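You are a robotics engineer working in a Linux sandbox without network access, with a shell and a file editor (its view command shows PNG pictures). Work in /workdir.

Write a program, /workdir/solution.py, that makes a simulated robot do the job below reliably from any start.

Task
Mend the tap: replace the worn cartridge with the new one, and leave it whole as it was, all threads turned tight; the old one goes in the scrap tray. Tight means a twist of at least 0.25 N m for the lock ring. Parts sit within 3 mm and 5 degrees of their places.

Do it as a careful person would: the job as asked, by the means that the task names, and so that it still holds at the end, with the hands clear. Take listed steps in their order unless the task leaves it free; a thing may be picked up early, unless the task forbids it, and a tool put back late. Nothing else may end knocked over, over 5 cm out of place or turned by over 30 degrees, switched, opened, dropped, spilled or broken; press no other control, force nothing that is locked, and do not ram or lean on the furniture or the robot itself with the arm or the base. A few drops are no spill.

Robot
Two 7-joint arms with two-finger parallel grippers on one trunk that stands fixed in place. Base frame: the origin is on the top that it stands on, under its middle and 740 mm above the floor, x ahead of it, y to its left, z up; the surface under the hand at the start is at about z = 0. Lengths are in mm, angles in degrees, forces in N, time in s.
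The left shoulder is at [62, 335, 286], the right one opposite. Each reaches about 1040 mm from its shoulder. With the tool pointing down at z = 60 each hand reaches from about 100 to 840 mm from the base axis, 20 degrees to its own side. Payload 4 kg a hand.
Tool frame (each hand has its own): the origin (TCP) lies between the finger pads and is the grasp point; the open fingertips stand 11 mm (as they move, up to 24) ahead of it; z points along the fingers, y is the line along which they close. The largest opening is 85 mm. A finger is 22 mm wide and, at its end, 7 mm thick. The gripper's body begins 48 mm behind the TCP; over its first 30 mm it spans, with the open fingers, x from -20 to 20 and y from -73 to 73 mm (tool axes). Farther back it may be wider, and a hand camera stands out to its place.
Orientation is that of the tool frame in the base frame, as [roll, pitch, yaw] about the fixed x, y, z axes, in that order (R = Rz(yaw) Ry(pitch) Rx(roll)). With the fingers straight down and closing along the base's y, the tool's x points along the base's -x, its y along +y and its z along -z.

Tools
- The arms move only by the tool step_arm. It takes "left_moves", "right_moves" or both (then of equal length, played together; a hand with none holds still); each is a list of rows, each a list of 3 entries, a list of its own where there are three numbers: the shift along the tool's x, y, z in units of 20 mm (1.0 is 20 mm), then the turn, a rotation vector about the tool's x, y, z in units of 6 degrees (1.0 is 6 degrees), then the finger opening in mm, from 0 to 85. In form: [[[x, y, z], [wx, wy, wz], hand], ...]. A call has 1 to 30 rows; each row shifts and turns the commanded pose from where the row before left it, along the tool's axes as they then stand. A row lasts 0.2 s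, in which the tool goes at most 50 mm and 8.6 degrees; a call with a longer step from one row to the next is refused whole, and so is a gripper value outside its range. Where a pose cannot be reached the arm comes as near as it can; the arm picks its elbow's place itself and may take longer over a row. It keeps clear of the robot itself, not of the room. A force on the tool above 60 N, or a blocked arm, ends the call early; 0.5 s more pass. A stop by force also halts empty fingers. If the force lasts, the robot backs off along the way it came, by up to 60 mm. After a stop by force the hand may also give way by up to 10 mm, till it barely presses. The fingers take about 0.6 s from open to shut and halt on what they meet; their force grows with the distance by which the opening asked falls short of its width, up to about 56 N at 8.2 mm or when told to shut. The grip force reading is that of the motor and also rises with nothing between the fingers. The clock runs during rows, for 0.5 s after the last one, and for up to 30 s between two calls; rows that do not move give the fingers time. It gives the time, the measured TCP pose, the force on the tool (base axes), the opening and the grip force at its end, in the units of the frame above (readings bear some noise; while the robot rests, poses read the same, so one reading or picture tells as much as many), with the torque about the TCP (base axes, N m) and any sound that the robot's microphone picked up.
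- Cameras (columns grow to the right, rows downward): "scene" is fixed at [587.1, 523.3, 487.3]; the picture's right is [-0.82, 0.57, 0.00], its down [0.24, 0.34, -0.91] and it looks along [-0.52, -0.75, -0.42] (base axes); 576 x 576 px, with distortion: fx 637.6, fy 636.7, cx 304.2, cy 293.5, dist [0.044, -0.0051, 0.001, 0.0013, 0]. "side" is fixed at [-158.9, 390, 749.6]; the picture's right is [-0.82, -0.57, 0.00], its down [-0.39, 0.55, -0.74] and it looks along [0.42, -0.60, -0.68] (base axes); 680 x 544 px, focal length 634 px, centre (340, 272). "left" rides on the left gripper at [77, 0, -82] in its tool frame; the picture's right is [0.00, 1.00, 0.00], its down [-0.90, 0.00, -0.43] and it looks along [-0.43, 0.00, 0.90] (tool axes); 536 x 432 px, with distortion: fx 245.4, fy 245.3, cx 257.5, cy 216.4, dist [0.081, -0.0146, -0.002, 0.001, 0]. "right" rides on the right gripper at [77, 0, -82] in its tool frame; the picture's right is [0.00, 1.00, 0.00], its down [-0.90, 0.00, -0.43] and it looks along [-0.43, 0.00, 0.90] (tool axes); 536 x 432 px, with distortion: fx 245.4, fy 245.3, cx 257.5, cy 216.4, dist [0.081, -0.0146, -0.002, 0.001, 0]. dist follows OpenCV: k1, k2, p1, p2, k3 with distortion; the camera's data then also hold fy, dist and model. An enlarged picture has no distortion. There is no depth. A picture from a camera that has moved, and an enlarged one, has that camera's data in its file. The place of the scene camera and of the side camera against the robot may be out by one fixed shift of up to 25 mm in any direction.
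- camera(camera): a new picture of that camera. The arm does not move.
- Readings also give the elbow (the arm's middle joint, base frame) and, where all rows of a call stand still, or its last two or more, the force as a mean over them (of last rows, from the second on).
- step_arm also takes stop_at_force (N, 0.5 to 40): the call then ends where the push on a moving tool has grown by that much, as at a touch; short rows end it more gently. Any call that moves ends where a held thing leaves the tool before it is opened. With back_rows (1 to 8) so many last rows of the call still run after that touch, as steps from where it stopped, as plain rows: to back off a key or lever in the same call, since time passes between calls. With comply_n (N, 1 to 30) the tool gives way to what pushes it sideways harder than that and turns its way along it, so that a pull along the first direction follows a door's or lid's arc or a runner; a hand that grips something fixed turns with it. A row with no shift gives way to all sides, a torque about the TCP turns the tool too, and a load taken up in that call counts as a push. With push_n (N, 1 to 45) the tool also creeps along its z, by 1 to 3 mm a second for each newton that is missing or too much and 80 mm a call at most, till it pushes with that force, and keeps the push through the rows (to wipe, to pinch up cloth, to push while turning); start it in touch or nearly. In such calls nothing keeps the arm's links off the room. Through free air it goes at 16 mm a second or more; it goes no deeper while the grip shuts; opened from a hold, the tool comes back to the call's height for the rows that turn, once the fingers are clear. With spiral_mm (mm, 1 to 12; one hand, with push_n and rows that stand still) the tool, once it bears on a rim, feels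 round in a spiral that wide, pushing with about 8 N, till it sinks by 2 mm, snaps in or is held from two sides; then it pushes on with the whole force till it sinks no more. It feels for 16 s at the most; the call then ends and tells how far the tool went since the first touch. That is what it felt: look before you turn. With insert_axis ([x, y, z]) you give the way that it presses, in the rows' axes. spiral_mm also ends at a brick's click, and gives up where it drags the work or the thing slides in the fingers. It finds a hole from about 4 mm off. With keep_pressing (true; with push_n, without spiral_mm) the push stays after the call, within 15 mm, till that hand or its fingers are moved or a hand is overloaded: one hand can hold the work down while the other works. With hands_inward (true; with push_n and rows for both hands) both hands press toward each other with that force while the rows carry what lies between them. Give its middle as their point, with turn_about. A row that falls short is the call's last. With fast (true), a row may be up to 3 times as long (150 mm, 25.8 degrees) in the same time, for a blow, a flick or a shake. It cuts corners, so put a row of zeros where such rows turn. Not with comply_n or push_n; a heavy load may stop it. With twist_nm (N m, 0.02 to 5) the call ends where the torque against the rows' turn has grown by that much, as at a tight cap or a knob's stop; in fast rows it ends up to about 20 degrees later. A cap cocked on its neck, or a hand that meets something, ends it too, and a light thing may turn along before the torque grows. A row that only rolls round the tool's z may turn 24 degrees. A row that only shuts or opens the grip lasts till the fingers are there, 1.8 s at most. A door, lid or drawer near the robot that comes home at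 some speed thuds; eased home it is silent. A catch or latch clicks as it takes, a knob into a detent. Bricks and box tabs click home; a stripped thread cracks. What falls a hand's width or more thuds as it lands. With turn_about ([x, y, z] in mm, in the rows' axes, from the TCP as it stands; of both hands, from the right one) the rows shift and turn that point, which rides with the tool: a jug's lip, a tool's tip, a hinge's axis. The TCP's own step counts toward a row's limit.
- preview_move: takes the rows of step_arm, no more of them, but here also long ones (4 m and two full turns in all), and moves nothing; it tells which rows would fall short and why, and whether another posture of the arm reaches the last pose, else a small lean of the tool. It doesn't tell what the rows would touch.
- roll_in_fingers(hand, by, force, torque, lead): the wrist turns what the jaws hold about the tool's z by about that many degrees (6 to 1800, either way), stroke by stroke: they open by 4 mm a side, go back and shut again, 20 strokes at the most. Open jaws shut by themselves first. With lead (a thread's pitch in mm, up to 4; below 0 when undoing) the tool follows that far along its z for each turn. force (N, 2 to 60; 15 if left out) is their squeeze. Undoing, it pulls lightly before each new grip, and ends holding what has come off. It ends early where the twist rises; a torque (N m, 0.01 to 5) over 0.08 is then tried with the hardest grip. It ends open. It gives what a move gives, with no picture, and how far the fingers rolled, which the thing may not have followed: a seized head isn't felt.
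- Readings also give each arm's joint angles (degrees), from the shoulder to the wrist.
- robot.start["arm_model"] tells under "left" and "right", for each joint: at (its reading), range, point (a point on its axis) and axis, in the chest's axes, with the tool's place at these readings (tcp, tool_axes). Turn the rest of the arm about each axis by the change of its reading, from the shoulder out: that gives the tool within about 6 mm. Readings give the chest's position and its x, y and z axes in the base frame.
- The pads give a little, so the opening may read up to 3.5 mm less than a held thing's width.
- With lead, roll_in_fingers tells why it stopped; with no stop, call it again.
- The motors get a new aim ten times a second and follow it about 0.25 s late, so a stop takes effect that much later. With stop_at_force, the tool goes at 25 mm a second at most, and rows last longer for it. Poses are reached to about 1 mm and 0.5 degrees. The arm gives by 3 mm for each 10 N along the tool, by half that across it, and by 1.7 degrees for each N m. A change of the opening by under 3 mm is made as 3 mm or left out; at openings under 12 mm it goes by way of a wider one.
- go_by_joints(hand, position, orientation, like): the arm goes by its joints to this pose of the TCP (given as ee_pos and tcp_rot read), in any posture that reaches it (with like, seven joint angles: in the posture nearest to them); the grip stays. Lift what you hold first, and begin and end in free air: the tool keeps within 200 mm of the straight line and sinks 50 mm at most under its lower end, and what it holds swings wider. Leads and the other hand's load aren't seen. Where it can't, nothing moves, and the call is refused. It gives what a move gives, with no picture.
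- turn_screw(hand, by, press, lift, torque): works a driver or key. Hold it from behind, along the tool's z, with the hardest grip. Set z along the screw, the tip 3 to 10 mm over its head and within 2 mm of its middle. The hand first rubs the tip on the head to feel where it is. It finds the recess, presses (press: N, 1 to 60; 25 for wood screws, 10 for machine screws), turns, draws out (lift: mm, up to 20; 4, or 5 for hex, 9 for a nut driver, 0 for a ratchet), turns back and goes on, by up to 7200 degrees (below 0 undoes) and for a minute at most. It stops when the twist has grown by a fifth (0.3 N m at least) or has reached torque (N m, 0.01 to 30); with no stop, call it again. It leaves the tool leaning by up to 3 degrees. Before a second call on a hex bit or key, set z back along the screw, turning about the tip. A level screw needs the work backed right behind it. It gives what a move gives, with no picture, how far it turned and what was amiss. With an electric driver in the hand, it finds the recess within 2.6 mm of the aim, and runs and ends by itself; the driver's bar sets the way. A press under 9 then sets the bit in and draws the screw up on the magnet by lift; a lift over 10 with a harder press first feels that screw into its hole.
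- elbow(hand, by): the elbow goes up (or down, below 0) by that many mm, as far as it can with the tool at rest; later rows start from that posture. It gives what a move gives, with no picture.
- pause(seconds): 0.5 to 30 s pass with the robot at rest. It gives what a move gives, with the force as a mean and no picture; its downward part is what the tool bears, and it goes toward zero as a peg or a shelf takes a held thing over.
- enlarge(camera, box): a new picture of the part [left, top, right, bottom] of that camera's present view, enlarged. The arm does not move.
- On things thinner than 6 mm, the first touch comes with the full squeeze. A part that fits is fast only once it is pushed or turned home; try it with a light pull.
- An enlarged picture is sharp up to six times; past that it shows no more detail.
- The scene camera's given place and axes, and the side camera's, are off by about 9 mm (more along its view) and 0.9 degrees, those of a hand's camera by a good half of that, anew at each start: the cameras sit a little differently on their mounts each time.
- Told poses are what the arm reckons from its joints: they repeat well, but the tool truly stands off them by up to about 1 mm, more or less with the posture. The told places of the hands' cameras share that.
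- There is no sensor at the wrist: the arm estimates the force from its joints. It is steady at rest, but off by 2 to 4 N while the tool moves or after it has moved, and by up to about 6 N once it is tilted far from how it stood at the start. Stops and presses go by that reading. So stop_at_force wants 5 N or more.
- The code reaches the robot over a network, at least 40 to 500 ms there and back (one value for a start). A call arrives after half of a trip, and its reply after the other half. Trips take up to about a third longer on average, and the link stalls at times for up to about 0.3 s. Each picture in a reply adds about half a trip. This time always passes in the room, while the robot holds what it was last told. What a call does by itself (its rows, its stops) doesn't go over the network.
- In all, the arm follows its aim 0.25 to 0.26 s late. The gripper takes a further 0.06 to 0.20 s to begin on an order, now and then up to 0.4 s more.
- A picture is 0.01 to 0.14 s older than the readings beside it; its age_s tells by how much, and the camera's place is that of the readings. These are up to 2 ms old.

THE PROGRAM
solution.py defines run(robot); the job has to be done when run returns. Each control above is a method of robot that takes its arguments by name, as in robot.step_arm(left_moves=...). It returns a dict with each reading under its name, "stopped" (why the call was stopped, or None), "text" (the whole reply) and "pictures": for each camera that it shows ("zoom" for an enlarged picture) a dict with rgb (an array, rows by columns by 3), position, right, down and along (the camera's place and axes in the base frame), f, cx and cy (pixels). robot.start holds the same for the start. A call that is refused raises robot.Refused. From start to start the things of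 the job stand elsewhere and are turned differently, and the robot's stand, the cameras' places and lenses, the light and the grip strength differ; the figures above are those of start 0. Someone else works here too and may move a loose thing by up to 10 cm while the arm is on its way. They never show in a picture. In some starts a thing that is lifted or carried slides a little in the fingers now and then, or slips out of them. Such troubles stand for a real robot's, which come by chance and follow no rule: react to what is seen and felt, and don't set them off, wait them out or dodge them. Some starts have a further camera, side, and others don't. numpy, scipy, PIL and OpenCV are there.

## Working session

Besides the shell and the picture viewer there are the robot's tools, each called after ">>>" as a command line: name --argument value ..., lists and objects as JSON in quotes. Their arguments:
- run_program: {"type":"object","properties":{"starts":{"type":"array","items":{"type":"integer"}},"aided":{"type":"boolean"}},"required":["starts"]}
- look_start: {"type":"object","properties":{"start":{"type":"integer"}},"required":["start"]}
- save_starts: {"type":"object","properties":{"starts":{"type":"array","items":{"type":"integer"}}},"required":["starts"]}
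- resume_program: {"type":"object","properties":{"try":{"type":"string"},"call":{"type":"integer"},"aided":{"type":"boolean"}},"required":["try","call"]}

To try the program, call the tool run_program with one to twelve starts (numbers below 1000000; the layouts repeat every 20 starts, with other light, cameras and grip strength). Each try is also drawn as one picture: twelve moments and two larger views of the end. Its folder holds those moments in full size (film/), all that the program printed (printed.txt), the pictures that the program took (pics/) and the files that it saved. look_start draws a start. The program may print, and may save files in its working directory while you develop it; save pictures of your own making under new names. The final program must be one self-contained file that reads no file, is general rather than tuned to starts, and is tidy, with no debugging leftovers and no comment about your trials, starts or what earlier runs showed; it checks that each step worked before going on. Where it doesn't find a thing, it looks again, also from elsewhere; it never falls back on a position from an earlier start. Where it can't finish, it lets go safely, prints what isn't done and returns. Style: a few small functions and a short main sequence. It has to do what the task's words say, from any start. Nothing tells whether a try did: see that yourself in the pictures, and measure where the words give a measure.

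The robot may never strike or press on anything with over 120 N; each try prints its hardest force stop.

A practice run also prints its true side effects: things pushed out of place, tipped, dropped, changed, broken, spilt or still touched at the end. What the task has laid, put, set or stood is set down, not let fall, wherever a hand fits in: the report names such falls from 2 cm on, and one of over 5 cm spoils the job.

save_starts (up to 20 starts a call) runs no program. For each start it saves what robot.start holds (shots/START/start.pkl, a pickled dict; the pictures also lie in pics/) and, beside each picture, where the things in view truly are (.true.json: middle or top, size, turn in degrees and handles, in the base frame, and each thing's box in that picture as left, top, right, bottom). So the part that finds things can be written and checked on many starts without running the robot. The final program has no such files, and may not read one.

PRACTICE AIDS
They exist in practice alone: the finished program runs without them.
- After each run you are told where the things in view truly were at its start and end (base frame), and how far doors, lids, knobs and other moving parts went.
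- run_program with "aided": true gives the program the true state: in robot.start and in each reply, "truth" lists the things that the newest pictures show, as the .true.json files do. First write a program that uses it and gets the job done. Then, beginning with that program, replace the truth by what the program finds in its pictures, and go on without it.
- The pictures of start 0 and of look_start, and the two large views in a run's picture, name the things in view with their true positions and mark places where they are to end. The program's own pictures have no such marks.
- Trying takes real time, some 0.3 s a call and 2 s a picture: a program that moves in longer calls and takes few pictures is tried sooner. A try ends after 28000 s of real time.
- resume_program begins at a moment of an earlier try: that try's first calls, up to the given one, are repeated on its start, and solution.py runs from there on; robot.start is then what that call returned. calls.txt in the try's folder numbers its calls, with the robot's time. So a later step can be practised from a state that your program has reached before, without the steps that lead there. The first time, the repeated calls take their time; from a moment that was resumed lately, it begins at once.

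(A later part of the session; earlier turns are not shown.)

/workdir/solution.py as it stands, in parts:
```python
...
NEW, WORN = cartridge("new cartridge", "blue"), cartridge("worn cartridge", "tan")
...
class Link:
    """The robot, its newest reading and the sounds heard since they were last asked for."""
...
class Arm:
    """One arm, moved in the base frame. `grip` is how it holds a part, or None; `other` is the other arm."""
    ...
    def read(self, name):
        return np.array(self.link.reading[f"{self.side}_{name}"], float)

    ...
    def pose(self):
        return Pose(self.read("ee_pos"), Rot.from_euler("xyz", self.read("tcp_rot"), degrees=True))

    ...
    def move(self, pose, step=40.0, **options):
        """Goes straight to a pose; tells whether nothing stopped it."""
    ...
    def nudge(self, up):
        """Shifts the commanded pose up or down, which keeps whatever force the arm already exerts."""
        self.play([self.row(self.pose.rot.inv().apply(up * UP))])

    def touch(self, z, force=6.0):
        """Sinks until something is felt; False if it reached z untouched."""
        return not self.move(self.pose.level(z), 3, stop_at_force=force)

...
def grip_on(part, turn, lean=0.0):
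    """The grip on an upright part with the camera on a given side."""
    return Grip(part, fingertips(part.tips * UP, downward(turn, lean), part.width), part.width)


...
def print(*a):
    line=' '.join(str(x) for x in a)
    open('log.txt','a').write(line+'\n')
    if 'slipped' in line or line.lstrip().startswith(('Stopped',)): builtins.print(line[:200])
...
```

>>> run_program --starts '[200,201,202,203,204,205,206,207,208,209,210,211]' --aided true

```text
start 200: the program ran to its end; ended at 688 s after 366 calls; force stops 0; side effects: none; picture: runs/033_start200/film.png
truly, at the start (base frame, mm): new cartridge middle [118.0, -151.0, 36.0], turned 156.0 degrees; dome cover middle [240.0, -100.0, 110.0], turned -90.0 degrees; tap lever middle [240.0, -66.0, 144.0], turned -90.0 degrees; faucet scrap top [220.0, 145.0, 4.0], turned -90.0 degrees; leaflet middle [512.0, -49.0, 133.0], turned -84.0 degrees; small enamel tin middle [650.0, -620.0, 36.0], turned -77.0 degrees; tap body middle [240.0, -72.0, 55.0], turned -90.0 degrees
truly, at the end (base frame, mm): new cartridge middle [242.0, -101.0, 105.0], turned -90.0 degrees; lock ring middle [241.0, -101.0, 107.0], turned -26.0 degrees; dome cover middle [241.0, -101.0, 110.0], turned -90.0 degrees; tap lever middle [242.0, -67.0, 144.0], turned -91.0 degrees; worn cartridge middle [220.0, 146.0, 40.0], turned 0.0 degrees; faucet scrap top [220.0, 145.0, 4.0], turned -90.0 degrees; tap body middle [241.0, -73.0, 55.0], turned -90.0 degrees; leaflet middle [512.0, -49.0, 133.0], turned -84.0 degrees; scrap tray middle [220.0, 145.0, 15.0], turned -90.0 degrees

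start 201: the program ran to its end; ended at 947 s after 440 calls; force stops 0; side effects: none; picture: runs/033_start201/film.png
truly, at the start (base frame, mm): new cartridge middle [140.0, -98.0, 36.0], turned 89.0 degrees; dome cover middle [290.0, 50.0, 110.0], turned -90.0 degrees; tap lever middle [290.0, 84.0, 144.0], turned -90.0 degrees; faucet scrap top [270.0, 295.0, 4.0], turned -90.0 degrees; leaflet middle [513.0, 62.0, 133.0], turned -93.0 degrees; tap body middle [290.0, 78.0, 55.0], turned -90.0 degrees; scrap tray middle [270.0, 295.0, 15.0], turned -90.0 degrees
truly, at the end (base frame, mm): new cartridge middle [292.0, 51.0, 105.0], turned -90.0 degrees; lock ring middle [290.0, 50.0, 107.0], turned -25.0 degrees; dome cover middle [290.0, 50.0, 110.0], turned -91.0 degrees; tap lever middle [291.0, 84.0, 144.0], turned -91.0 degrees; worn cartridge middle [270.0, 296.0, 40.0], turned 0.0 degrees; faucet scrap top [270.0, 295.0, 4.0], turned -90.0 degrees; tap body middle [290.0, 78.0, 55.0], turned -90.0 degrees; leaflet middle [513.0, 62.0, 133.0], turned -93.0 degrees; scrap tray middle [270.0, 295.0, 15.0], turned -90.0 degrees

start 202: the program ran to its end; ended at 594 s after 283 calls; force stops 0; side effects: none; picture: runs/033_start202/film.png
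truly, at the start (base frame, mm): new cartridge middle [7.0, -183.0, 36.0], turned -43.0 degrees; dome cover middle [190.0, -50.0, 110.0], turned -90.0 degrees; tap lever middle [190.0, -16.0, 144.0], turned -90.0 degrees; faucet scrap top [170.0, 195.0, 4.0], turned -90.0 degrees; leaflet middle [487.0, -97.0, 133.0], turned -78.0 degrees; tap body middle [190.0, -22.0, 55.0], turned -90.0 degrees; scrap tray middle [170.0, 195.0, 15.0], turned -90.0 degrees; small enamel tin middle [600.0, -570.0, 36.0], turned -77.0 degrees
truly, at the end (base frame, mm): new cartridge middle [191.0, -50.0, 106.0], turned -90.0 degrees; lock ring middle [341.0, -280.0, 8.0], turned -113.0 degrees; dome cover middle [320.0, -461.0, 12.0], turned -90.0 degrees; tap lever middle [277.0, -203.0, 18.0], turned 45.0 degrees; worn cartridge middle [172.0, 194.0, 40.0], turned 0.0 degrees; faucet scrap top [170.0, 195.0, 4.0], turned -90.0 degrees; tap body middle [190.0, -22.0, 55.0], turned -90.0 degrees; leaflet middle [487.0, -97.0, 133.0], turned -78.0 degrees; scrap tray middle [170.0, 195.0, 15.0], turned -90.0 degrees
Stopped: the new cartridge does not go home. Not done: fit the new cartridge, fit the lock ring, fit the dome, fit the lever

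start 203: the program ran to its end; ended at 916 s after 513 calls; force stops 0; side effects: none; picture: runs/033_start203/film.png
truly, at the start (base frame, mm): new cartridge middle [172.0, 71.0, 36.0], turned 109.0 degrees; dome cover middle [290.0, 50.0, 110.0], turned -90.0 degrees; tap lever middle [290.0, 84.0, 144.0], turned -90.0 degrees; faucet scrap top [270.0, 295.0, 4.0], turned -90.0 degrees; leaflet middle [522.0, 46.0, 133.0], turned -106.0 degrees; tap body middle [290.0, 78.0, 55.0], turned -90.0 degrees; masking tape middle [700.0, 570.0, 13.0], turned -103.0 degrees; scrap tray middle [270.0, 295.0, 15.0], turned -90.0 degrees
truly, at the end (base frame, mm): new cartridge middle [291.0, 48.0, 106.0], turned -90.0 degrees; lock ring middle [290.0, 48.0, 107.0], turned -34.0 degrees; dome cover middle [290.0, 48.0, 110.0], turned -2.0 degrees; tap lever middle [289.0, 82.0, 144.0], turned -89.0 degrees; worn cartridge middle [269.0, 296.0, 40.0], turned -1.0 degrees; faucet scrap top [270.0, 295.0, 4.0], turned -90.0 degrees; tap body middle [290.0, 76.0, 55.0], turned -90.0 degrees; leaflet middle [522.0, 46.0, 133.0], turned -106.0 degrees; scrap tray middle [270.0, 295.0, 15.0], turned -90.0 degrees
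the dome slipped out of the fingers

start 204: the program ran to its end; ended at 742 s after 360 calls; force stops 0; side effects: none; picture: runs/033_start204/film.png
truly, at the start (base frame, mm): new cartridge middle [386.0, -212.0, 36.0], turned 88.0 degrees; dome cover middle [290.0, -50.0, 110.0], turned -90.0 degrees; tap lever middle [290.0, -16.0, 144.0], turned -90.0 degrees; faucet scrap top [270.0, 195.0, 4.0], turned -90.0 degrees; leaflet middle [571.0, -15.0, 133.0], turned -102.0 degrees; scrap tray middle [270.0, 195.0, 15.0], turned -90.0 degrees; tap body middle [290.0, -22.0, 55.0], turned -90.0 degrees
truly, at the end (base frame, mm): new cartridge middle [292.0, -50.0, 105.0], turned -90.0 degrees; dome cover middle [290.0, -50.0, 110.0], turned -90.0 degrees; tap lever middle [291.0, -17.0, 144.0], turned -91.0 degrees; worn cartridge middle [269.0, 196.0, 40.0], turned 0.0 degrees; faucet scrap top [270.0, 195.0, 4.0], turned -90.0 degrees; tap body middle [290.0, -22.0, 55.0], turned -90.0 degrees; leaflet middle [571.0, -15.0, 133.0], turned -102.0 degrees; scrap tray middle [270.0, 195.0, 15.0], turned -90.0 degrees

start 205: the program ran to its end; ended at 799 s after 359 calls; force stops 0; side effects: none; picture: runs/033_start205/film.png
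truly, at the start (base frame, mm): new cartridge middle [250.0, -394.0, 36.0], turned -110.0 degrees; dome cover middle [240.0, -150.0, 110.0], turned -90.0 degrees; tap lever middle [240.0, -116.0, 144.0], turned -90.0 degrees; faucet scrap top [220.0, 95.0, 4.0], turned -90.0 degrees; leaflet middle [521.0, -97.0, 133.0], turned -96.0 degrees; tap body middle [240.0, -122.0, 55.0], turned -90.0 degrees; scrap tray middle [220.0, 95.0, 15.0], turned -90.0 degrees; small enamel tin middle [650.0, -670.0, 36.0], turned -77.0 degrees
truly, at the end (base frame, mm): new cartridge middle [242.0, -149.0, 105.0], turned -91.0 degrees; dome cover middle [240.0, -150.0, 110.0], turned -90.0 degrees; tap lever middle [240.0, -116.0, 144.0], turned -91.0 degrees; worn cartridge middle [220.0, 96.0, 40.0], turned 0.0 degrees; faucet scrap top [220.0, 95.0, 4.0], turned -90.0 degrees; tap body middle [240.0, -122.0, 55.0], turned -90.0 degrees; leaflet middle [521.0, -97.0, 133.0], turned -96.0 degrees; scrap tray middle [220.0, 95.0, 15.0], turned -90.0 degrees

start 206: the program ran to its end; ended at 730 s after 382 calls; force stops 0; side effects: none; picture: runs/033_start206/film.png
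truly, at the start (base frame, mm): new cartridge middle [278.0, -189.0, 36.0], turned 61.0 degrees; dome cover middle [290.0, 0.0, 110.0], turned -90.0 degrees; tap lever middle [290.0, 34.0, 144.0], turned -90.0 degrees; faucet scrap top [270.0, 245.0, 4.0], turned -90.0 degrees; leaflet middle [550.0, -25.0, 133.0], turned -86.0 degrees; tap body middle [290.0, 28.0, 55.0], turned -90.0 degrees; scrap tray middle [270.0, 245.0, 15.0], turned -90.0 degrees
truly, at the end (base frame, mm): new cartridge middle [290.0, -1.0, 105.0], turned -90.0 degrees; dome cover middle [289.0, -1.0, 110.0], turned -91.0 degrees; tap lever middle [288.0, 33.0, 144.0], turned -89.0 degrees; worn cartridge middle [270.0, 247.0, 40.0], turned 0.0 degrees; faucet scrap top [270.0, 245.0, 4.0], turned -90.0 degrees; tap body middle [289.0, 27.0, 55.0], turned -90.0 degrees; leaflet middle [550.0, -25.0, 133.0], turned -86.0 degrees; scrap tray middle [270.0, 245.0, 15.0], turned -90.0 degrees

start 207: the program ran to its end; ended at 714 s after 378 calls; force stops 0; side effects: none; picture: runs/033_start207/film.png
truly, at the start (base frame, mm): new cartridge middle [165.0, -271.0, 36.0], turned -163.0 degrees; dome cover middle [290.0, -150.0, 110.0], turned -90.0 degrees; tap lever middle [290.0, -116.0, 144.0], turned -90.0 degrees; faucet scrap top [270.0, 95.0, 4.0], turned -90.0 degrees; leaflet middle [561.0, -145.0, 133.0], turned -81.0 degrees; tap body middle [290.0, -122.0, 55.0], turned -90.0 degrees; scrap tray middle [270.0, 95.0, 15.0], turned -90.0 degrees
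truly, at the end (base frame, mm): new cartridge middle [292.0, -151.0, 105.0], turned -90.0 degrees; dome cover middle [290.0, -151.0, 110.0], turned -89.0 degrees; tap lever middle [289.0, -118.0, 144.0], turned -88.0 degrees; worn cartridge middle [271.0, 95.0, 40.0], turned 0.0 degrees; faucet scrap top [270.0, 95.0, 4.0], turned -90.0 degrees; tap body middle [290.0, -123.0, 55.0], turned -89.0 degrees; leaflet middle [561.0, -145.0, 133.0], turned -81.0 degrees; scrap tray middle [270.0, 95.0, 15.0], turned -90.0 degrees

start 208: the program ran to its end; ended at 916 s after 439 calls; force stops 0; side effects: none; picture: runs/033_start208/film.png
truly, at the start (base frame, mm): new cartridge middle [256.0, -310.0, 36.0], turned -26.0 degrees; dome cover middle [240.0, -150.0, 110.0], turned -90.0 degrees; tap lever middle [240.0, -116.0, 144.0], turned -90.0 degrees; faucet scrap top [220.0, 95.0, 4.0], turned -90.0 degrees; leaflet middle [451.0, -51.0, 133.0], turned -90.0 degrees; tap body middle [240.0, -122.0, 55.0], turned -90.0 degrees
truly, at the end (base frame, mm): new cartridge middle [241.0, -152.0, 105.0], turned -90.0 degrees; lock ring middle [240.0, -152.0, 107.0], turned -54.0 degrees; dome cover middle [240.0, -152.0, 110.0], turned -90.0 degrees; tap lever middle [239.0, -118.0, 144.0], turned -90.0 degrees; worn cartridge middle [219.0, 94.0, 40.0], turned 0.0 degrees; faucet scrap top [220.0, 95.0, 4.0], turned -90.0 degrees; tap body middle [240.0, -124.0, 55.0], turned -90.0 degrees; leaflet middle [451.0, -51.0, 133.0], turned -90.0 degrees; scrap tray middle [220.0, 95.0, 15.0], turned -90.0 degrees
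the lever slipped out of the fingers

start 209: the program ran to its end; ended at 689 s after 357 calls; force stops 0; side effects: none; picture: runs/033_start209/film.png
truly, at the start (base frame, mm): new cartridge middle [209.0, -233.0, 36.0], turned 121.0 degrees; dome cover middle [290.0, -50.0, 110.0], turned -90.0 degrees; tap lever middle [290.0, -16.0, 144.0], turned -90.0 degrees; faucet scrap top [270.0, 195.0, 4.0], turned -90.0 degrees; leaflet middle [531.0, 50.0, 133.0], turned -93.0 degrees; tap body middle [290.0, -22.0, 55.0], turned -90.0 degrees; scrap tray middle [270.0, 195.0, 15.0], turned -90.0 degrees
truly, at the end (base frame, mm): new cartridge middle [292.0, -50.0, 105.0], turned -90.0 degrees; dome cover middle [291.0, -51.0, 110.0], turned -91.0 degrees; tap lever middle [291.0, -17.0, 144.0], turned -91.0 degrees; worn cartridge middle [270.0, 195.0, 40.0], turned 0.0 degrees; faucet scrap top [270.0, 195.0, 4.0], turned -90.0 degrees; tap body middle [291.0, -23.0, 55.0], turned -90.0 degrees; leaflet middle [531.0, 50.0, 133.0], turned -93.0 degrees; scrap tray middle [270.0, 195.0, 15.0], turned -90.0 degrees

start 210: the program ran to its end; ended at 789 s after 409 calls; force stops 0; side effects: none; picture: runs/033_start210/film.png
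truly, at the start (base frame, mm): new cartridge middle [78.0, -175.0, 36.0], turned 115.0 degrees; dome cover middle [240.0, -100.0, 110.0], turned -90.0 degrees; tap lever middle [240.0, -66.0, 144.0], turned -90.0 degrees; leaflet middle [508.0, -186.0, 133.0], turned -93.0 degrees; small enamel tin middle [650.0, -620.0, 36.0], turned -77.0 degrees; tap body middle [240.0, -72.0, 55.0], turned -90.0 degrees
truly, at the end (base frame, mm): new cartridge middle [241.0, -99.0, 106.0], turned -91.0 degrees; dome cover middle [240.0, -100.0, 110.0], turned -90.0 degrees; tap lever middle [239.0, -66.0, 144.0], turned -89.0 degrees; worn cartridge middle [220.0, 147.0, 40.0], turned 0.0 degrees; faucet scrap top [220.0, 145.0, 4.0], turned -90.0 degrees; tap body middle [240.0, -72.0, 55.0], turned -90.0 degrees; leaflet middle [508.0, -186.0, 133.0], turned -93.0 degrees; scrap tray middle [220.0, 145.0, 15.0], turned -90.0 degrees

start 211: the program ran to its end; ended at 756 s after 405 calls; force stops 0; side effects: none; picture: runs/033_start211/film.png
truly, at the start (base frame, mm): new cartridge middle [258.0, -208.0, 36.0], turned 86.0 degrees; dome cover middle [240.0, 0.0, 110.0], turned -90.0 degrees; tap lever middle [240.0, 34.0, 144.0], turned -90.0 degrees; faucet scrap top [220.0, 245.0, 4.0], turned -90.0 degrees; leaflet middle [508.0, -85.0, 133.0], turned -85.0 degrees; tap body middle [240.0, 28.0, 55.0], turned -90.0 degrees; scrap tray middle [220.0, 245.0, 15.0], turned -90.0 degrees
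truly, at the end (base frame, mm): new cartridge middle [241.0, 0.0, 105.0], turned -90.0 degrees; dome cover middle [240.0, 0.0, 110.0], turned -90.0 degrees; tap lever middle [240.0, 33.0, 144.0], turned -91.0 degrees; worn cartridge middle [219.0, 247.0, 40.0], turned -1.0 degrees; faucet scrap top [220.0, 245.0, 4.0], turned -90.0 degrees; tap body middle [240.0, 28.0, 55.0], turned -90.0 degrees; leaflet middle [508.0, -85.0, 133.0], turned -85.0 degrees; scrap tray middle [220.0, 245.0, 15.0], turned -90.0 degrees
```

```bash
cd /workdir; cat runs/033_start202/log.txt | cut -c1-260 | tail -70
```

```text
   calibrate True 0.68 [190.4 -50.5   0.   88.4   0. ] err [ 0.4 -0.5  0.  -1.6] [  2.2 -10.3   8.4  -0.7  -0.7   0.6]
   sweep leaflet [485. -98.]/0:0.97 [485. -98.]/0:0.97 [444. 104.]/0:0.59 cpu 5 pic 3
   swing 77.6 [62.0, -5.0, -3.0, 83.0, 0.0, 102.0, -32.0]
   swing 96.9 [60.0, 6.0, -4.0, 114.0, 0.0, 59.0, 136.0]
   calibrate True 0.75 [190.2 -50.6   0.   89.5   0. ] err [ 0.2 -0.6  0.  -0.5] [ 2.9 -2.3  6.6  0.1 -0.9  0.8]
   sweep scrap tray [174. 194.]/0:0.63 [166. 197.]/0:0.47 [164. 299.]/0:0.28 cpu 10 pic 11
   swing 122.1 [73.0, 32.0, -0.0, 60.0, 0.0, 88.0, -86.0]
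   swing 135.0 [81.0, 23.0, -2.0, 75.0, 1.0, 82.0, 85.0]
   inspect scrap tray at [173.9 194.3  15. ] 0.65 146 [171.6 193.    0.   89.3   0. ] err [ 1.6 -2.   0.  -0.7] cpu 1 pic 11
   swing 148.2 [74.0, 32.0, 0.0, 60.0, 0.0, 88.0, -86.0]
   swing 158.5 [82.0, 24.0, -2.0, 74.0, 1.0, 82.0, 85.0]
   inspect scrap tray at [166.1 197.1  15. ] 0.71 180 [172.2 192.8   0.   89.6   0. ] err [ 2.2 -2.2  0.  -0.4] cpu 1 pic 13
   swing 169.4 [77.0, 39.0, 0.0, 47.0, 0.0, 94.0, -86.0]
   swing 201.3 [69.0, 11.0, -2.0, 92.0, 0.0, 77.0, -4.0]
   swing 206.9 [85.0, 28.0, 0.0, 68.0, -0.0, 85.0, 86.0]
   inspect scrap tray at [164.1 298.8  15. ] 0.1 -173 [157.2 265.1   0.  120.3   0. ] err [-12.8  70.1   0.   30.3] cpu 2 pic 15
   sweep new cartridge [   5. -182.]/0:0.46 [562. 433.]/90:0.37 [ 584. -577.]/90:0.29 cpu 30 pic 17
   inspect new cartridge at [   4.5 -182.2   30. ] 0.71 311 [   6.1 -185.1    2.    48.1    0.3] err [-0.  -1.1  2.   1.1] cpu 17 pic 17
   inspect new cartridge at [562.3 433.3  20. ] 0 0 [562.3 433.3   0.    0.    0. ] err [556.2 617.3   0.  -47. ] cpu 0 pic 20
   swing 286.6 [-14.0, -8.0, 2.0, 111.0, 0.0, 76.0, 3.0]
   swing 292.1 [-30.0, 40.0, -1.0, 46.0, 0.0, 94.0, -86.0]
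   swing 303.8 [-22.0, 39.0, -1.0, 47.0, 1.0, 93.0, 86.0]
   inspect new cartridge at [ 584.4 -577.1   20. ] 0.57 65 [ 599.9 -567.4   70.1  133.8  163.7] err [ 593.8 -383.5   70.1   86.8] cpu 18 pic 20
take_off 311.6 call 117 lever
   measure_tap tap True 0.81 [190.2 -50.4   0.   89.4   0. ] err [ 0.2 -0.4  0.  -0.6] cpu 1 pic 23
   heard pop 348.6
park 349.7 call 134
   grip lever 0.84 [ 299.3 -179.3   44.1 -135.7    0.6] err [-0.5 -0.1  0.1 -0.7] slid [0.8 0.2 0.4] cpu 0 pic 25
set_down 357.5 call 139 [ 300.  -180.     0.  -135.6] 
    360.9 {'stop_at_force': 6.0} [ 299.8 -180.2   23.2] 45 [-1.9  0.6  0.4] -0.04
   measure lever True 0.85 [ 300.7 -179.8    0.  -135.     0. ] err [-0.1 -0.6  0.   0. ] cpu 0 pic 26
take_off 363.6 call 144 dome
   swing 369.2 [62.0, 7.0, -3.0, 118.0, 0.0, 55.0, 24.0]
   measure_tap tap True 0.77 [190.1 -50.5   0.   89.2   0. ] err [ 0.1 -0.5  0.  -0.8] cpu 0 pic 27
   heard pop 380.8
park 382.5 call 157
   swing 391.6 [-23.0, 4.0, 4.0, 120.0, 0.0, 57.0, 116.0]
   grip dome 0.82 [ 319.7 -460.    44.2   89.2    0.4] err [-0.3  1.   0.2 -0.8] slid [0.1 0.5 0.5] cpu 0 pic 29
set_down 392.9 call 163 [ 320.  -460.     0.    89.2] 
    396.3 {'stop_at_force': 6.0} [ 319.7 -459.8   22.9] 89 [-0.4  1.3  0.3] 0.15
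   measure dome True 0.96 [ 320.4 -459.9    0.    89.2    0. ] err [ 0.4  1.1  0.  -0.8] cpu 0 pic 30
take_off 399.0 call 168 lock ring
   swing 408.5 [64.0, 7.0, -1.0, 117.0, 0.0, 56.0, -115.0]
   measure_tap tap True 0.8 [190.2 -50.6   0.   89.6   0. ] err [ 0.2 -0.6  0.  -0.4] cpu 0 pic 31
park 505.9 call 215
   grip lock ring 0.85 [ 339.7 -279.6   44.6   89.6    0.5] err [-0.3  0.4 -0.4 22.6] slid [0.2 0.6 0.5] cpu 0 pic 33
set_down 514.0 call 220 [ 340.  -280.     0.    89.6] 
    517.2 {'stop_at_force': 6.0} [ 340.4 -280.1   22.8] 90 [-0.9  1.6  2.4] 0.06
   measure lock ring True 0.96 [ 341.1 -279.4    0.    89.4    0. ] err [ 0.1  0.6  0.  22.4] cpu 0 pic 34
take_off 519.8 call 225 worn cartridge
   swing 526.6 [64.0, 4.0, -1.0, 114.0, -0.0, 62.0, -65.0]
   measure_tap tap True 0.7 [190.2 -50.5   0.   89.1   0. ] err [ 0.2 -0.5  0.  -0.9] cpu 0 pic 35
scrap 548.0 call 250
   grip worn cartridge 0.88 [173.6 192.8  79.1  89.3   0.1] err [ 0.6  0.1  0.1 -0.7] slid [-0.2  0.5 -0.4] cpu 0 pic 37
   measure scrap tray True 0.82 [170.2 193.8   0.   89.6   0. ] err [ 0.2 -1.2  0.  -0.4] cpu 0 pic 38
set_down 553.9 call 255 [172.2 192.8   4.   89.6] 
    558.1 {'stop_at_force': 6.0} [171.4 192.9  84.2] 90 [-0.5  0.5  0.1] -0.06
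   measure worn cartridge True 0.8 [171.4 192.5   4.   89.4   0. ] err [-0.6 -0.2  0.  -0.6] cpu 0 pic 39
pick_up 560.4 call 260 new cartridge
   grasp new cartridge width 10 turn 0 lean 30 world lean 30 direct True leeway 37 righted 0 cpu 0
   measure new cartridge True 0.9 [   5.5 -185.6    0.    46.4    0. ] err [-0.6 -1.6  0.  -0.6] cpu 0 pic 40
fit 572.5 call 268
   swing 575.4 [56.0, 0.0, -20.0, 120.0, -15.0, 87.0, -26.0]
   measure_tap tap True 0.55 [189.2 -51.1   0.   89.3   0. ] err [-0.8 -1.1  0.  -0.7] cpu 0 pic 41
   grip new cartridge 0.91 [173.5 -50.6 179.8  -1.5   0.3] err [-0.2 -0.6  0.8 -0.5] slid [-0.6 -0.  -0.5] cpu 0 pic 43
    584.2 {'stop_at_force': 6.0} [200.8 -51.1 176.2] 0 [ 0.2  2.2 -5.4] 0.13
    587.2 {'stop_at_force': 25} [201.5 -50.3 157.6] 0 [0.9 1.  0. ] 0.16
Stopped: the new cartridge does not go home. Not done: fit the new cartridge, fit the lock ring, fit the dome, fit the lever
withdraw 588.9 call 280
    590.2 {'stop_at_force': 6.0} [201.7 -50.1 151.3] 0 [-0.8  0.6  1.8] 0.12
```

View /workdir/runs/033_start202/film.png

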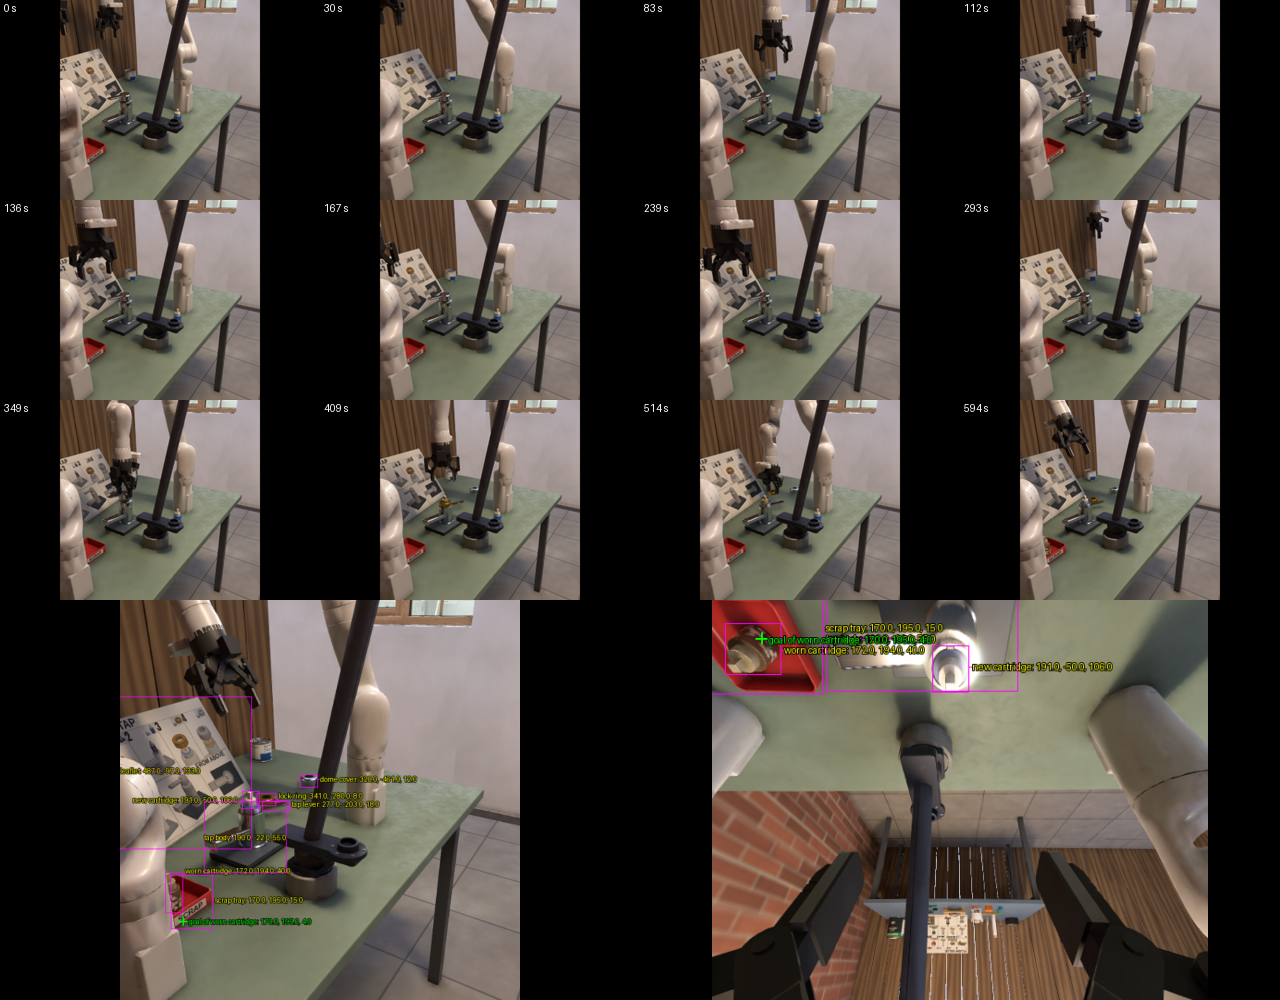

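```bash
cd /workdir; tail -16 runs/033_start202/calls.txt | cut -c1-400; grep -h -A3 "grip new cartridge" runs/033*/log.txt runs/025*/log.txt | grep -E "stop_at|grip" | cut -c1-160; grep -h "grasp new" runs/033*/log.txt
```

```text
268 572.5 s step_arm
269 573.9 s step_arm
270 575.4 s go_by_joints
271 577.9 s step_arm
272 578.0 s enlarge
273 578.2 s enlarge
274 578.4 s enlarge
275 580.0 s step_arm
276 581.0 s step_arm
277 581.8 s step_arm
278 584.2 s step_arm
279 587.2 s step_arm
280 588.9 s step_arm
281 590.2 s step_arm
282 591.8 s step_arm
283 593.8 s step_arm
   grip new cartridge 0.9 [ 260.6 -100.7  173.5    0.8    0.2] err [ 0.9  0.3  0.5 -0.2] slid [-0.4 -0.8 -0.6] cpu 0 pic 35
    452.1 {'stop_at_force': 6.0} [ 236.8 -101.5  171.5] -180 [-0.6  2.1  0.6] -0.12
    455.1 {'stop_at_force': 25} [ 237.3 -100.9  151.8] 180 [-1.4  0.2 -0.2] -0.03
   grip new cartridge 0.89 [271.5  49.7 166.1  -0.4   0.2] err [-0.2 -0.3 -1.9 -0.4] slid [ 1.  -0.2  1.8] cpu 0 pic 35
    570.9 {'stop_at_force': 25} [290.1  50.1 150.3] 0 [ 0.9 -1.3  1.7] 0.16
   grip new cartridge 0.91 [173.5 -50.6 179.8  -1.5   0.3] err [-0.2 -0.6  0.8 -0.5] slid [-0.6 -0.  -0.5] cpu 0 pic 43
    584.2 {'stop_at_force': 6.0} [200.8 -51.1 176.2] 0 [ 0.2  2.2 -5.4] 0.13
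    587.2 {'stop_at_force': 25} [201.5 -50.3 157.6] 0 [0.9 1.  0. ] 0.16
   grip new cartridge 0.82 [270.7  47.9 168.9  -0.3   0.4] err [ 1.  -0.1 -0.1 -0.3] slid [ 0.1  0.9 -0.5] cpu 0 pic 37
    543.6 {'stop_at_force': 6.0} [290.3  48.8 170.3] 0 [0.8 0.8 3.6] 0.03
   grip new cartridge 0.9 [270.  -52.3 167.4  -0.6   0.2] err [ 0.3 -1.3 -1.6 -0.6] slid [0.2 1.3 0.8] cpu 0 pic 35
    499.1 {'stop_at_force': 6.0} [290.  -50.1 170.3] 0 [ 0.5  0.2 -0.1] 0.46
    502.4 {'stop_at_force': 25} [290.3 -50.  150.1] 0 [ 0.2  0.  -1.1] 0.26
   grip new cartridge 0.91 [ 218.6 -147.4  171.5   -0.4    0.3] err [-1.1  1.6 -0.5 -0.4] slid [-0.7 -1.1  0.1] cpu 0 pic 35
    526.0 {'stop_at_force': 6.0} [ 243.8 -149.3  171.9] 0 [ 1.1  0.6 -0.7] 0.19
    529.2 {'stop_at_force': 25} [ 244.  -149.5  151.9] 0 [-0.2  0.3 -1.5] 0.01
   grip new cartridge 0.89 [267.1  -1.7 168.4  -0.4   0.4] err [-0.6 -0.7  0.4 -0.4] slid [-0.4  0.8  0.5] cpu 0 pic 35
    471.7 {'stop_at_force': 6.0} [289.8  -0.  171.1] 1 [ 0.2 -1.3  1.2] 0.08
    474.8 {'stop_at_force': 25} [290.    0.2 151.1] 1 [-1.6 -1.4  1.4] -0.08
   grip new cartridge 0.91 [ 289.9 -170.6  174.8    0.4    0.2] err [ 0.2 -2.6 -0.2  0.4] slid [ 0.6 -0.   3.8] cpu 0 pic 37
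    475.0 {'stop_at_force': 6.0} [ 289.9 -139.6  175.9] 90 [-1.4 -1.8 -0.7] -0.03
    477.9 {'stop_at_force': 25} [ 290.2 -139.   156.2] 90 [-1.5 -2.3 -1.3] -0.03
   grip new cartridge 0.93 [ 237.3 -173.4  165.5   -0.5    0.4] err [-1.4 -0.4  0.5 -0.5] slid [-0.8 -0.7 -0.1] cpu 0 pic 35
    513.3 {'stop_at_force': 6.0} [ 239.3 -155.5  176.5] 90 [0.  0.1 0.1] 0.04
    516.7 {'stop_at_force': 25} [ 239.4 -155.2  152.2] 90 [-0.6 -0.3  1.5] 0.12
   grip new cartridge 0.92 [308.2 -52.1 171.6   0.    0.1] err [ 0.5 -0.1 -2.4  0. ] slid [ 0.1 -1.4  0.7] cpu 0 pic 35
    452.7 {'stop_at_force': 6.0} [286.2 -50.6 170.9] -180 [1.2 1.8 1.8] -0.07
    455.9 {'stop_at_force': 25} [286.7 -50.  151.2] -180 [0.1 2.9 0.2] 0.0
   grip new cartridge 0.79 [221.7 -99.2 162.1   1.    0.4] err [1.  0.8 0.1 1. ] slid [-0.3 -1.1 -0.3] cpu 0 pic 35
    471.0 {'stop_at_force': 6.0} [ 232.2 -100.6  172. ] -1 [-0.6  0.  -2.7] 0.18
    473.9 {'stop_at_force': 25} [232.6 -99.2 152.8] -1 [0.6 0.1 0.3] 0.13
   grip new cartridge 0.84 [219.1  -0.7 170.1   0.5   0.3] err [0.4 0.3 1.1 0.5] slid [-0.7 -0.1 -1.7] cpu 0 pic 35
    508.2 {'stop_at_force': 6.0} [240.4  -0.2 170.5] 0 [ 1.2 -1.1  1.2] 0.07
    511.2 {'stop_at_force': 25} [240.2   0.4 150.6] 0 [-1.4 -0.6  4.6] 0.04
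   grip new cartridge 0.91 [ 257.4 -101.8  172.1   -0.2    0.2] err [-0.3 -0.8 -0.9 -0.2] slid [ 0.6 -0.   0.9] cpu 0 pic 35
    417.6 {'stop_at_force': 6.0} [ 234.5 -101.4  170.8] 180 [ 1.8 -1.  -1. ] 0.09
    420.5 {'stop_at_force': 25} [ 235.3 -100.7  151.6] 180 [ 4.1 -0.1  1.8] 0.0
   grip new cartridge 0.91 [172.4 -53.2 178.1  -0.5   0.5] err [-2.3 -1.2  0.1 -0.5] slid [0.7 0.7 0.2] cpu 0 pic 35
    434.8 {'stop_at_force': 6.0} [199.5 -50.3 172.6] 0 [-0.5  0.8  0.1] 0.02
    437.8 {'stop_at_force': 25} [199.  -50.  152.8] 0 [-1.1 -0.9  1.9] 0.06
   grip new cartridge 0.86 [271.4  48.1 168.3  -0.5   0.4] err [ 0.7 -0.9 -0.7 -0.5] slid [0.5 0.4 1.3] cpu 0 pic 35
    504.2 {'stop_at_force': 6.0} [291.   49.5 171.1] 0 [1.8 0.9 1.7] 0.09
    507.5 {'stop_at_force': 25} [290.5  50.4 150.9] 0 [-0.1  1.5  1.7] 0.23
   grip new cartridge 0.86 [266.4 -56.  169.8   0.5   0.5] err [-0.3 -1.   0.8 -0.5] slid [-0.9  0.9 -1.3] cpu 0 pic 37
    512.6 {'stop_at_force': 6.0} [287.8 -53.3 170.3] 0 [-1.2 -0.9  2.5] 0.03
    515.7 {'stop_at_force': 25} [288.3 -52.8 150.1] 0 [-1.2 -2.5  3.1] 0.11
   grip new cartridge 0.92 [ 218.3 -151.1  171.9   -0.6    0.3] err [-1.4  0.9 -1.1 -0.6] slid [-0.  -0.3  0.5] cpu 0 pic 37
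    548.1 {'stop_at_force': 6.0} [ 242.4 -152.2  171.5] 0 [ 0.1 -0.5  0.6] 0.07
    551.1 {'stop_at_force': 25} [ 242.3 -152.   152.3] 0 [ 2.3 -2.7  1.9] 0.01
   grip new cartridge 0.9 [268.   -0.4 168.2  -0.    0.4] err [-0.7 -0.4  0.2 -0. ] slid [-0.6  0.2 -0.2] cpu 0 pic 35
    428.9 {'stop_at_force': 6.0} [289.4  -0.6 168.9] 0 [ 0.8  2.3 -3.3] -0.05
   grip new cartridge 0.89 [ 286.3 -170.7  178.2   -0.2    0.4] err [-1.4 -0.7 -0.8 -0.2] slid [ 0.1 -0.4  0.1] cpu 0 pic 37
    513.9 {'stop_at_force': 6.0} [ 287.3 -142.2  172. ] 90 [-0.4 -1.5 -5.2] 0.31
    517.0 {'stop_at_force': 25} [ 288.  -142.6  153.2] 90 [-1. -1.  0.] 0.3
   grip new cartridge 0.9 [269.7  -0.6 167.4   0.2   0.6] err [-0.   0.4 -0.6 -0.8] slid [ 0.5 -0.2  1.4] cpu 0 pic 35
    430.1 {'stop_at_force': 6.0} [290.6   0.8 170.9] 0 [ 1.4 -1.2  1.4] -0.05
    433.2 {'stop_at_force': 25} [290.8   0.9 150.9] 0 [ 2.  -0.3  1.7] 0.02
   grip new cartridge 0.76 [289.4 -31.2 168.4   0.1   0.7] err [-0.3  0.8 -3.6  0.1] slid [ 0.8 -0.3  3. ] cpu 0 pic 35
    427.6 {'stop_at_force': 25} [290.6 -53.6 151.9] -90 [-1.4  4.1  1.2] -0.09
   grip new cartridge 0.92 [191.  -35.9 175.9  -0.6   0.1] err [ 0.3  0.1 -0.1 -0.6] slid [ 0.2 -1.1 -0. ] cpu 0 pic 37
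    515.4 {'stop_at_force': 6.0} [189.4 -61.2 171.8] -90 [ 0.5  0.3 -0.8] 0.02
    518.4 {'stop_at_force': 25} [190.  -61.4 152.7] -90 [0.6 2.3 0.3] -0.12
   grip new cartridge 0.94 [ 260.4 -104.1  172.5    0.3    0.8] err [ 0.7 -0.1 -0.5  0.3] slid [ 0.2 -0.2 -0.2] cpu 0 pic 37
    495.3 {'stop_at_force': 6.0} [ 236.2 -103.2  171.8] -179 [-0.6 -0.3  0.7] 0.23
    498.3 {'stop_at_force': 25} [ 235.7 -102.5  151.5] -179 [0.3 0.3 1.5] 0.09
   grasp new cartridge width 10 turn 180 lean 10 world lean 10 direct True leeway 49 righted 0 cpu 0
   grasp new cartridge width 10 turn 0 lean 0 world lean 0 direct True leeway 50 righted 0 cpu 0
   grasp new cartridge width 10 turn 0 lean 30 world lean 30 direct True leeway 37 righted 0 cpu 0
   grasp new cartridge width 10 turn 0 lean 0 world lean 0 direct True leeway 37 righted 0 cpu 0
   grasp new cartridge width 10 turn 0 lean 0 world lean 0 direct True leeway 48 righted 0 cpu 0
   grasp new cartridge width 10 turn 0 lean 10 world lean 10 direct True leeway 82 righted 0 cpu 0
   grasp new cartridge width 10 turn 0 lean 0 world lean 0 direct True leeway 65 righted 0 cpu 0
   grasp new cartridge width 10 turn 90 lean 30 world lean 30 direct True leeway 30 righted 0 cpu 0
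   grasp new cartridge width 10 turn 90 lean 10 world lean 10 direct True leeway 73 righted 0 cpu 0
   grasp new cartridge width 10 turn 180 lean 10 world lean 10 direct True leeway 89 righted 0 cpu 0
   grasp new cartridge width 10 turn 0 lean 20 world lean 20 direct True leeway 65 righted 0 cpu 0
   grasp new cartridge width 10 turn 0 lean 0 world lean 0 direct True leeway 98 righted 0 cpu 0
```

```bash
cd /workdir; cat dev/src/[1-5]*.py > solution.py; cat >> solution.py <<'E'

def run(robot):
    link=Link(robot); hand=Arm(link,'right'); hand.grip=grip_on(NEW,0,30)
    def show(tag):
        r=link.reading
        print(tag,r['time_s'],hand.pose.p.round(1),r['right_tcp_rot'],hand.read('wrist_force'),hand.read('torque'),r['stopped'],r.get('heard'),[(t['name'],t['centre'],t['tilt'],t.get('foot_top_z')) for t in r.get('truth',[]) if 'new' in t['name'] or 'body' in t['name']])
    show('start')
    hand.touch(140.8,25); show('25'); print(link.reading['text'][-600:])
    hand.touch(140.8,38); show('38')
    for i in range(4):
        hand.nudge(-1.2); show('nudge')
    hand.move(hand.pose); show('relax')
E
```

```text
(no output)
```

>>> resume_program --try "033_start202" --call 278 --aided true

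```text
start 202: the program ran to its end; ended at 593 s after 7 calls; force stops 0; side effects: faucet cartridge is still touched; picture: runs/034_start202/film.png
truly, at the start (base frame, mm): new cartridge middle [7.0, -183.0, 36.0], turned -43.0 degrees; dome cover middle [190.0, -50.0, 110.0], turned -90.0 degrees; tap lever middle [190.0, -16.0, 144.0], turned -90.0 degrees; faucet scrap top [170.0, 195.0, 4.0], turned -90.0 degrees; leaflet middle [487.0, -97.0, 133.0], turned -78.0 degrees; tap body middle [190.0, -22.0, 55.0], turned -90.0 degrees; scrap tray middle [170.0, 195.0, 15.0], turned -90.0 degrees; small enamel tin middle [600.0, -570.0, 36.0], turned -77.0 degrees
truly, at the end (base frame, mm): new cartridge middle [191.0, -49.0, 106.0], turned -90.0 degrees; lock ring middle [341.0, -280.0, 8.0], turned -113.0 degrees; dome cover middle [320.0, -461.0, 12.0], turned -90.0 degrees; tap lever middle [277.0, -203.0, 18.0], turned 45.0 degrees; worn cartridge middle [172.0, 194.0, 40.0], turned 0.0 degrees; faucet scrap top [170.0, 195.0, 4.0], turned -90.0 degrees; tap body middle [190.0, -22.0, 55.0], turned -90.0 degrees; scrap tray middle [170.0, 195.0, 15.0], turned -90.0 degrees; leaflet middle [487.0, -97.0, 133.0], turned -78.0 degrees
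ight hand): the force on the tool changed by as much as was asked; the commanded pose now lies on the row's line, as far along as the tool got None [('new cartridge', [191.0, -50.0, 124.0], 0, [88.0, 160.0]), ('tap body', [190.0, -22.0, 55.0], 0, [0.0, 110.0])]
25 587.2 [201.6 -50.1 157.6] [-179.6, 30.0, 0.0] [1.  0.4 0.6] [-0.03 -0.14  0.08] stopped in row 12 (right hand): the force on the tool changed by as much as was asked; the commanded pose now lies on the row's line, as far along as the tool got None [('new cartridge', [191.0, -49.0, 106.0], 0, [70.0, 141.0]), ('tap body', [190.0, -22.0, 55.0], 0, [0.0, 110.0])]
 [201.6, -50.1, 157.6]
right_tcp_rot: [-179.6, 30.0, 0.0]
right_wrist_force: [1.0, 0.4, 0.6]
right_torque: [-0.03, -0.14, 0.08]
right_opening: 8.7
right_finger_force: 53.6
right_joint angles: [39.4, 27.8, -4.9, 110.2, -20.3, 65.6, -32.0]
right_elbow: [214.9, -210.0, 657.9]
right joints allow a turn about the tool's z of: [200.0, -310.0]
chest position: [-0.1, 0.0, 285.6]
chest axes: [[1.0, 0.0, 0.0], [0.0, 1.0, 0.0], [0.0, 0.0, 1.0]]
stopped in row 12 (right hand): the force on the tool changed by as much as was asked; the commanded pose now lies on the row's line, as far along as the tool got
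38 589.0 [201.7 -50.1 155.5] [-179.5, 30.1, 0.2] [-1.3 -0.7 37.1] [-0.08  0.25  0.13] None None [('new cartridge', [191.0, -49.0, 106.0], 0, [70.0, 141.0]), ('tap body', [190.0, -22.0, 55.0], 0, [0.0, 110.0])]
nudge 589.8 [201.8 -50.1 154.4] [-179.5, 30.2, 0.1] [-1.2 -0.5 37.2] [-0.1   0.25  0.1 ] None None [('new cartridge', [191.0, -49.0, 106.0], 0, [70.0, 141.0]), ('tap body', [190.0, -22.0, 55.0], 0, [0.0, 110.0])]
nudge 590.6 [202.  -50.  152.6] [-179.5, 30.2, 0.1] [-1.2 -0.8 37.3] [0.01 0.21 0.24] None None [('new cartridge', [191.0, -49.0, 106.0], 0, [70.0, 141.0]), ('tap body', [190.0, -22.0, 55.0], 0, [0.0, 110.0])]
nudge 591.3 [201.8 -50.2 151.6] [-179.5, 30.2, 0.1] [-1.2 -0.9 37.4] [-0.01  0.27  0.25] None None [('new cartridge', [191.0, -49.0, 106.0], 0, [70.0, 141.0]), ('tap body', [190.0, -22.0, 55.0], 0, [0.0, 110.0])]
nudge 592.1 [201.9 -50.2 151.1] [-179.6, 30.2, 0.1] [-1.1 -1.1 39.8] [-0.12  0.28  0.25] None None [('new cartridge', [191.0, -49.0, 106.0], 0, [70.0, 141.0]), ('tap body', [190.0, -22.0, 55.0], 0, [0.0, 110.0])]
relax 592.9 [201.9 -50.2 151.1] [-179.6, 30.2, 0.1] [-1.2 -1.  39.9] [-0.14  0.24  0.26] None None [('new cartridge', [191.0, -49.0, 106.0], 0, [70.0, 141.0]), ('tap body', [190.0, -22.0, 55.0], 0, [0.0, 110.0])]
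```

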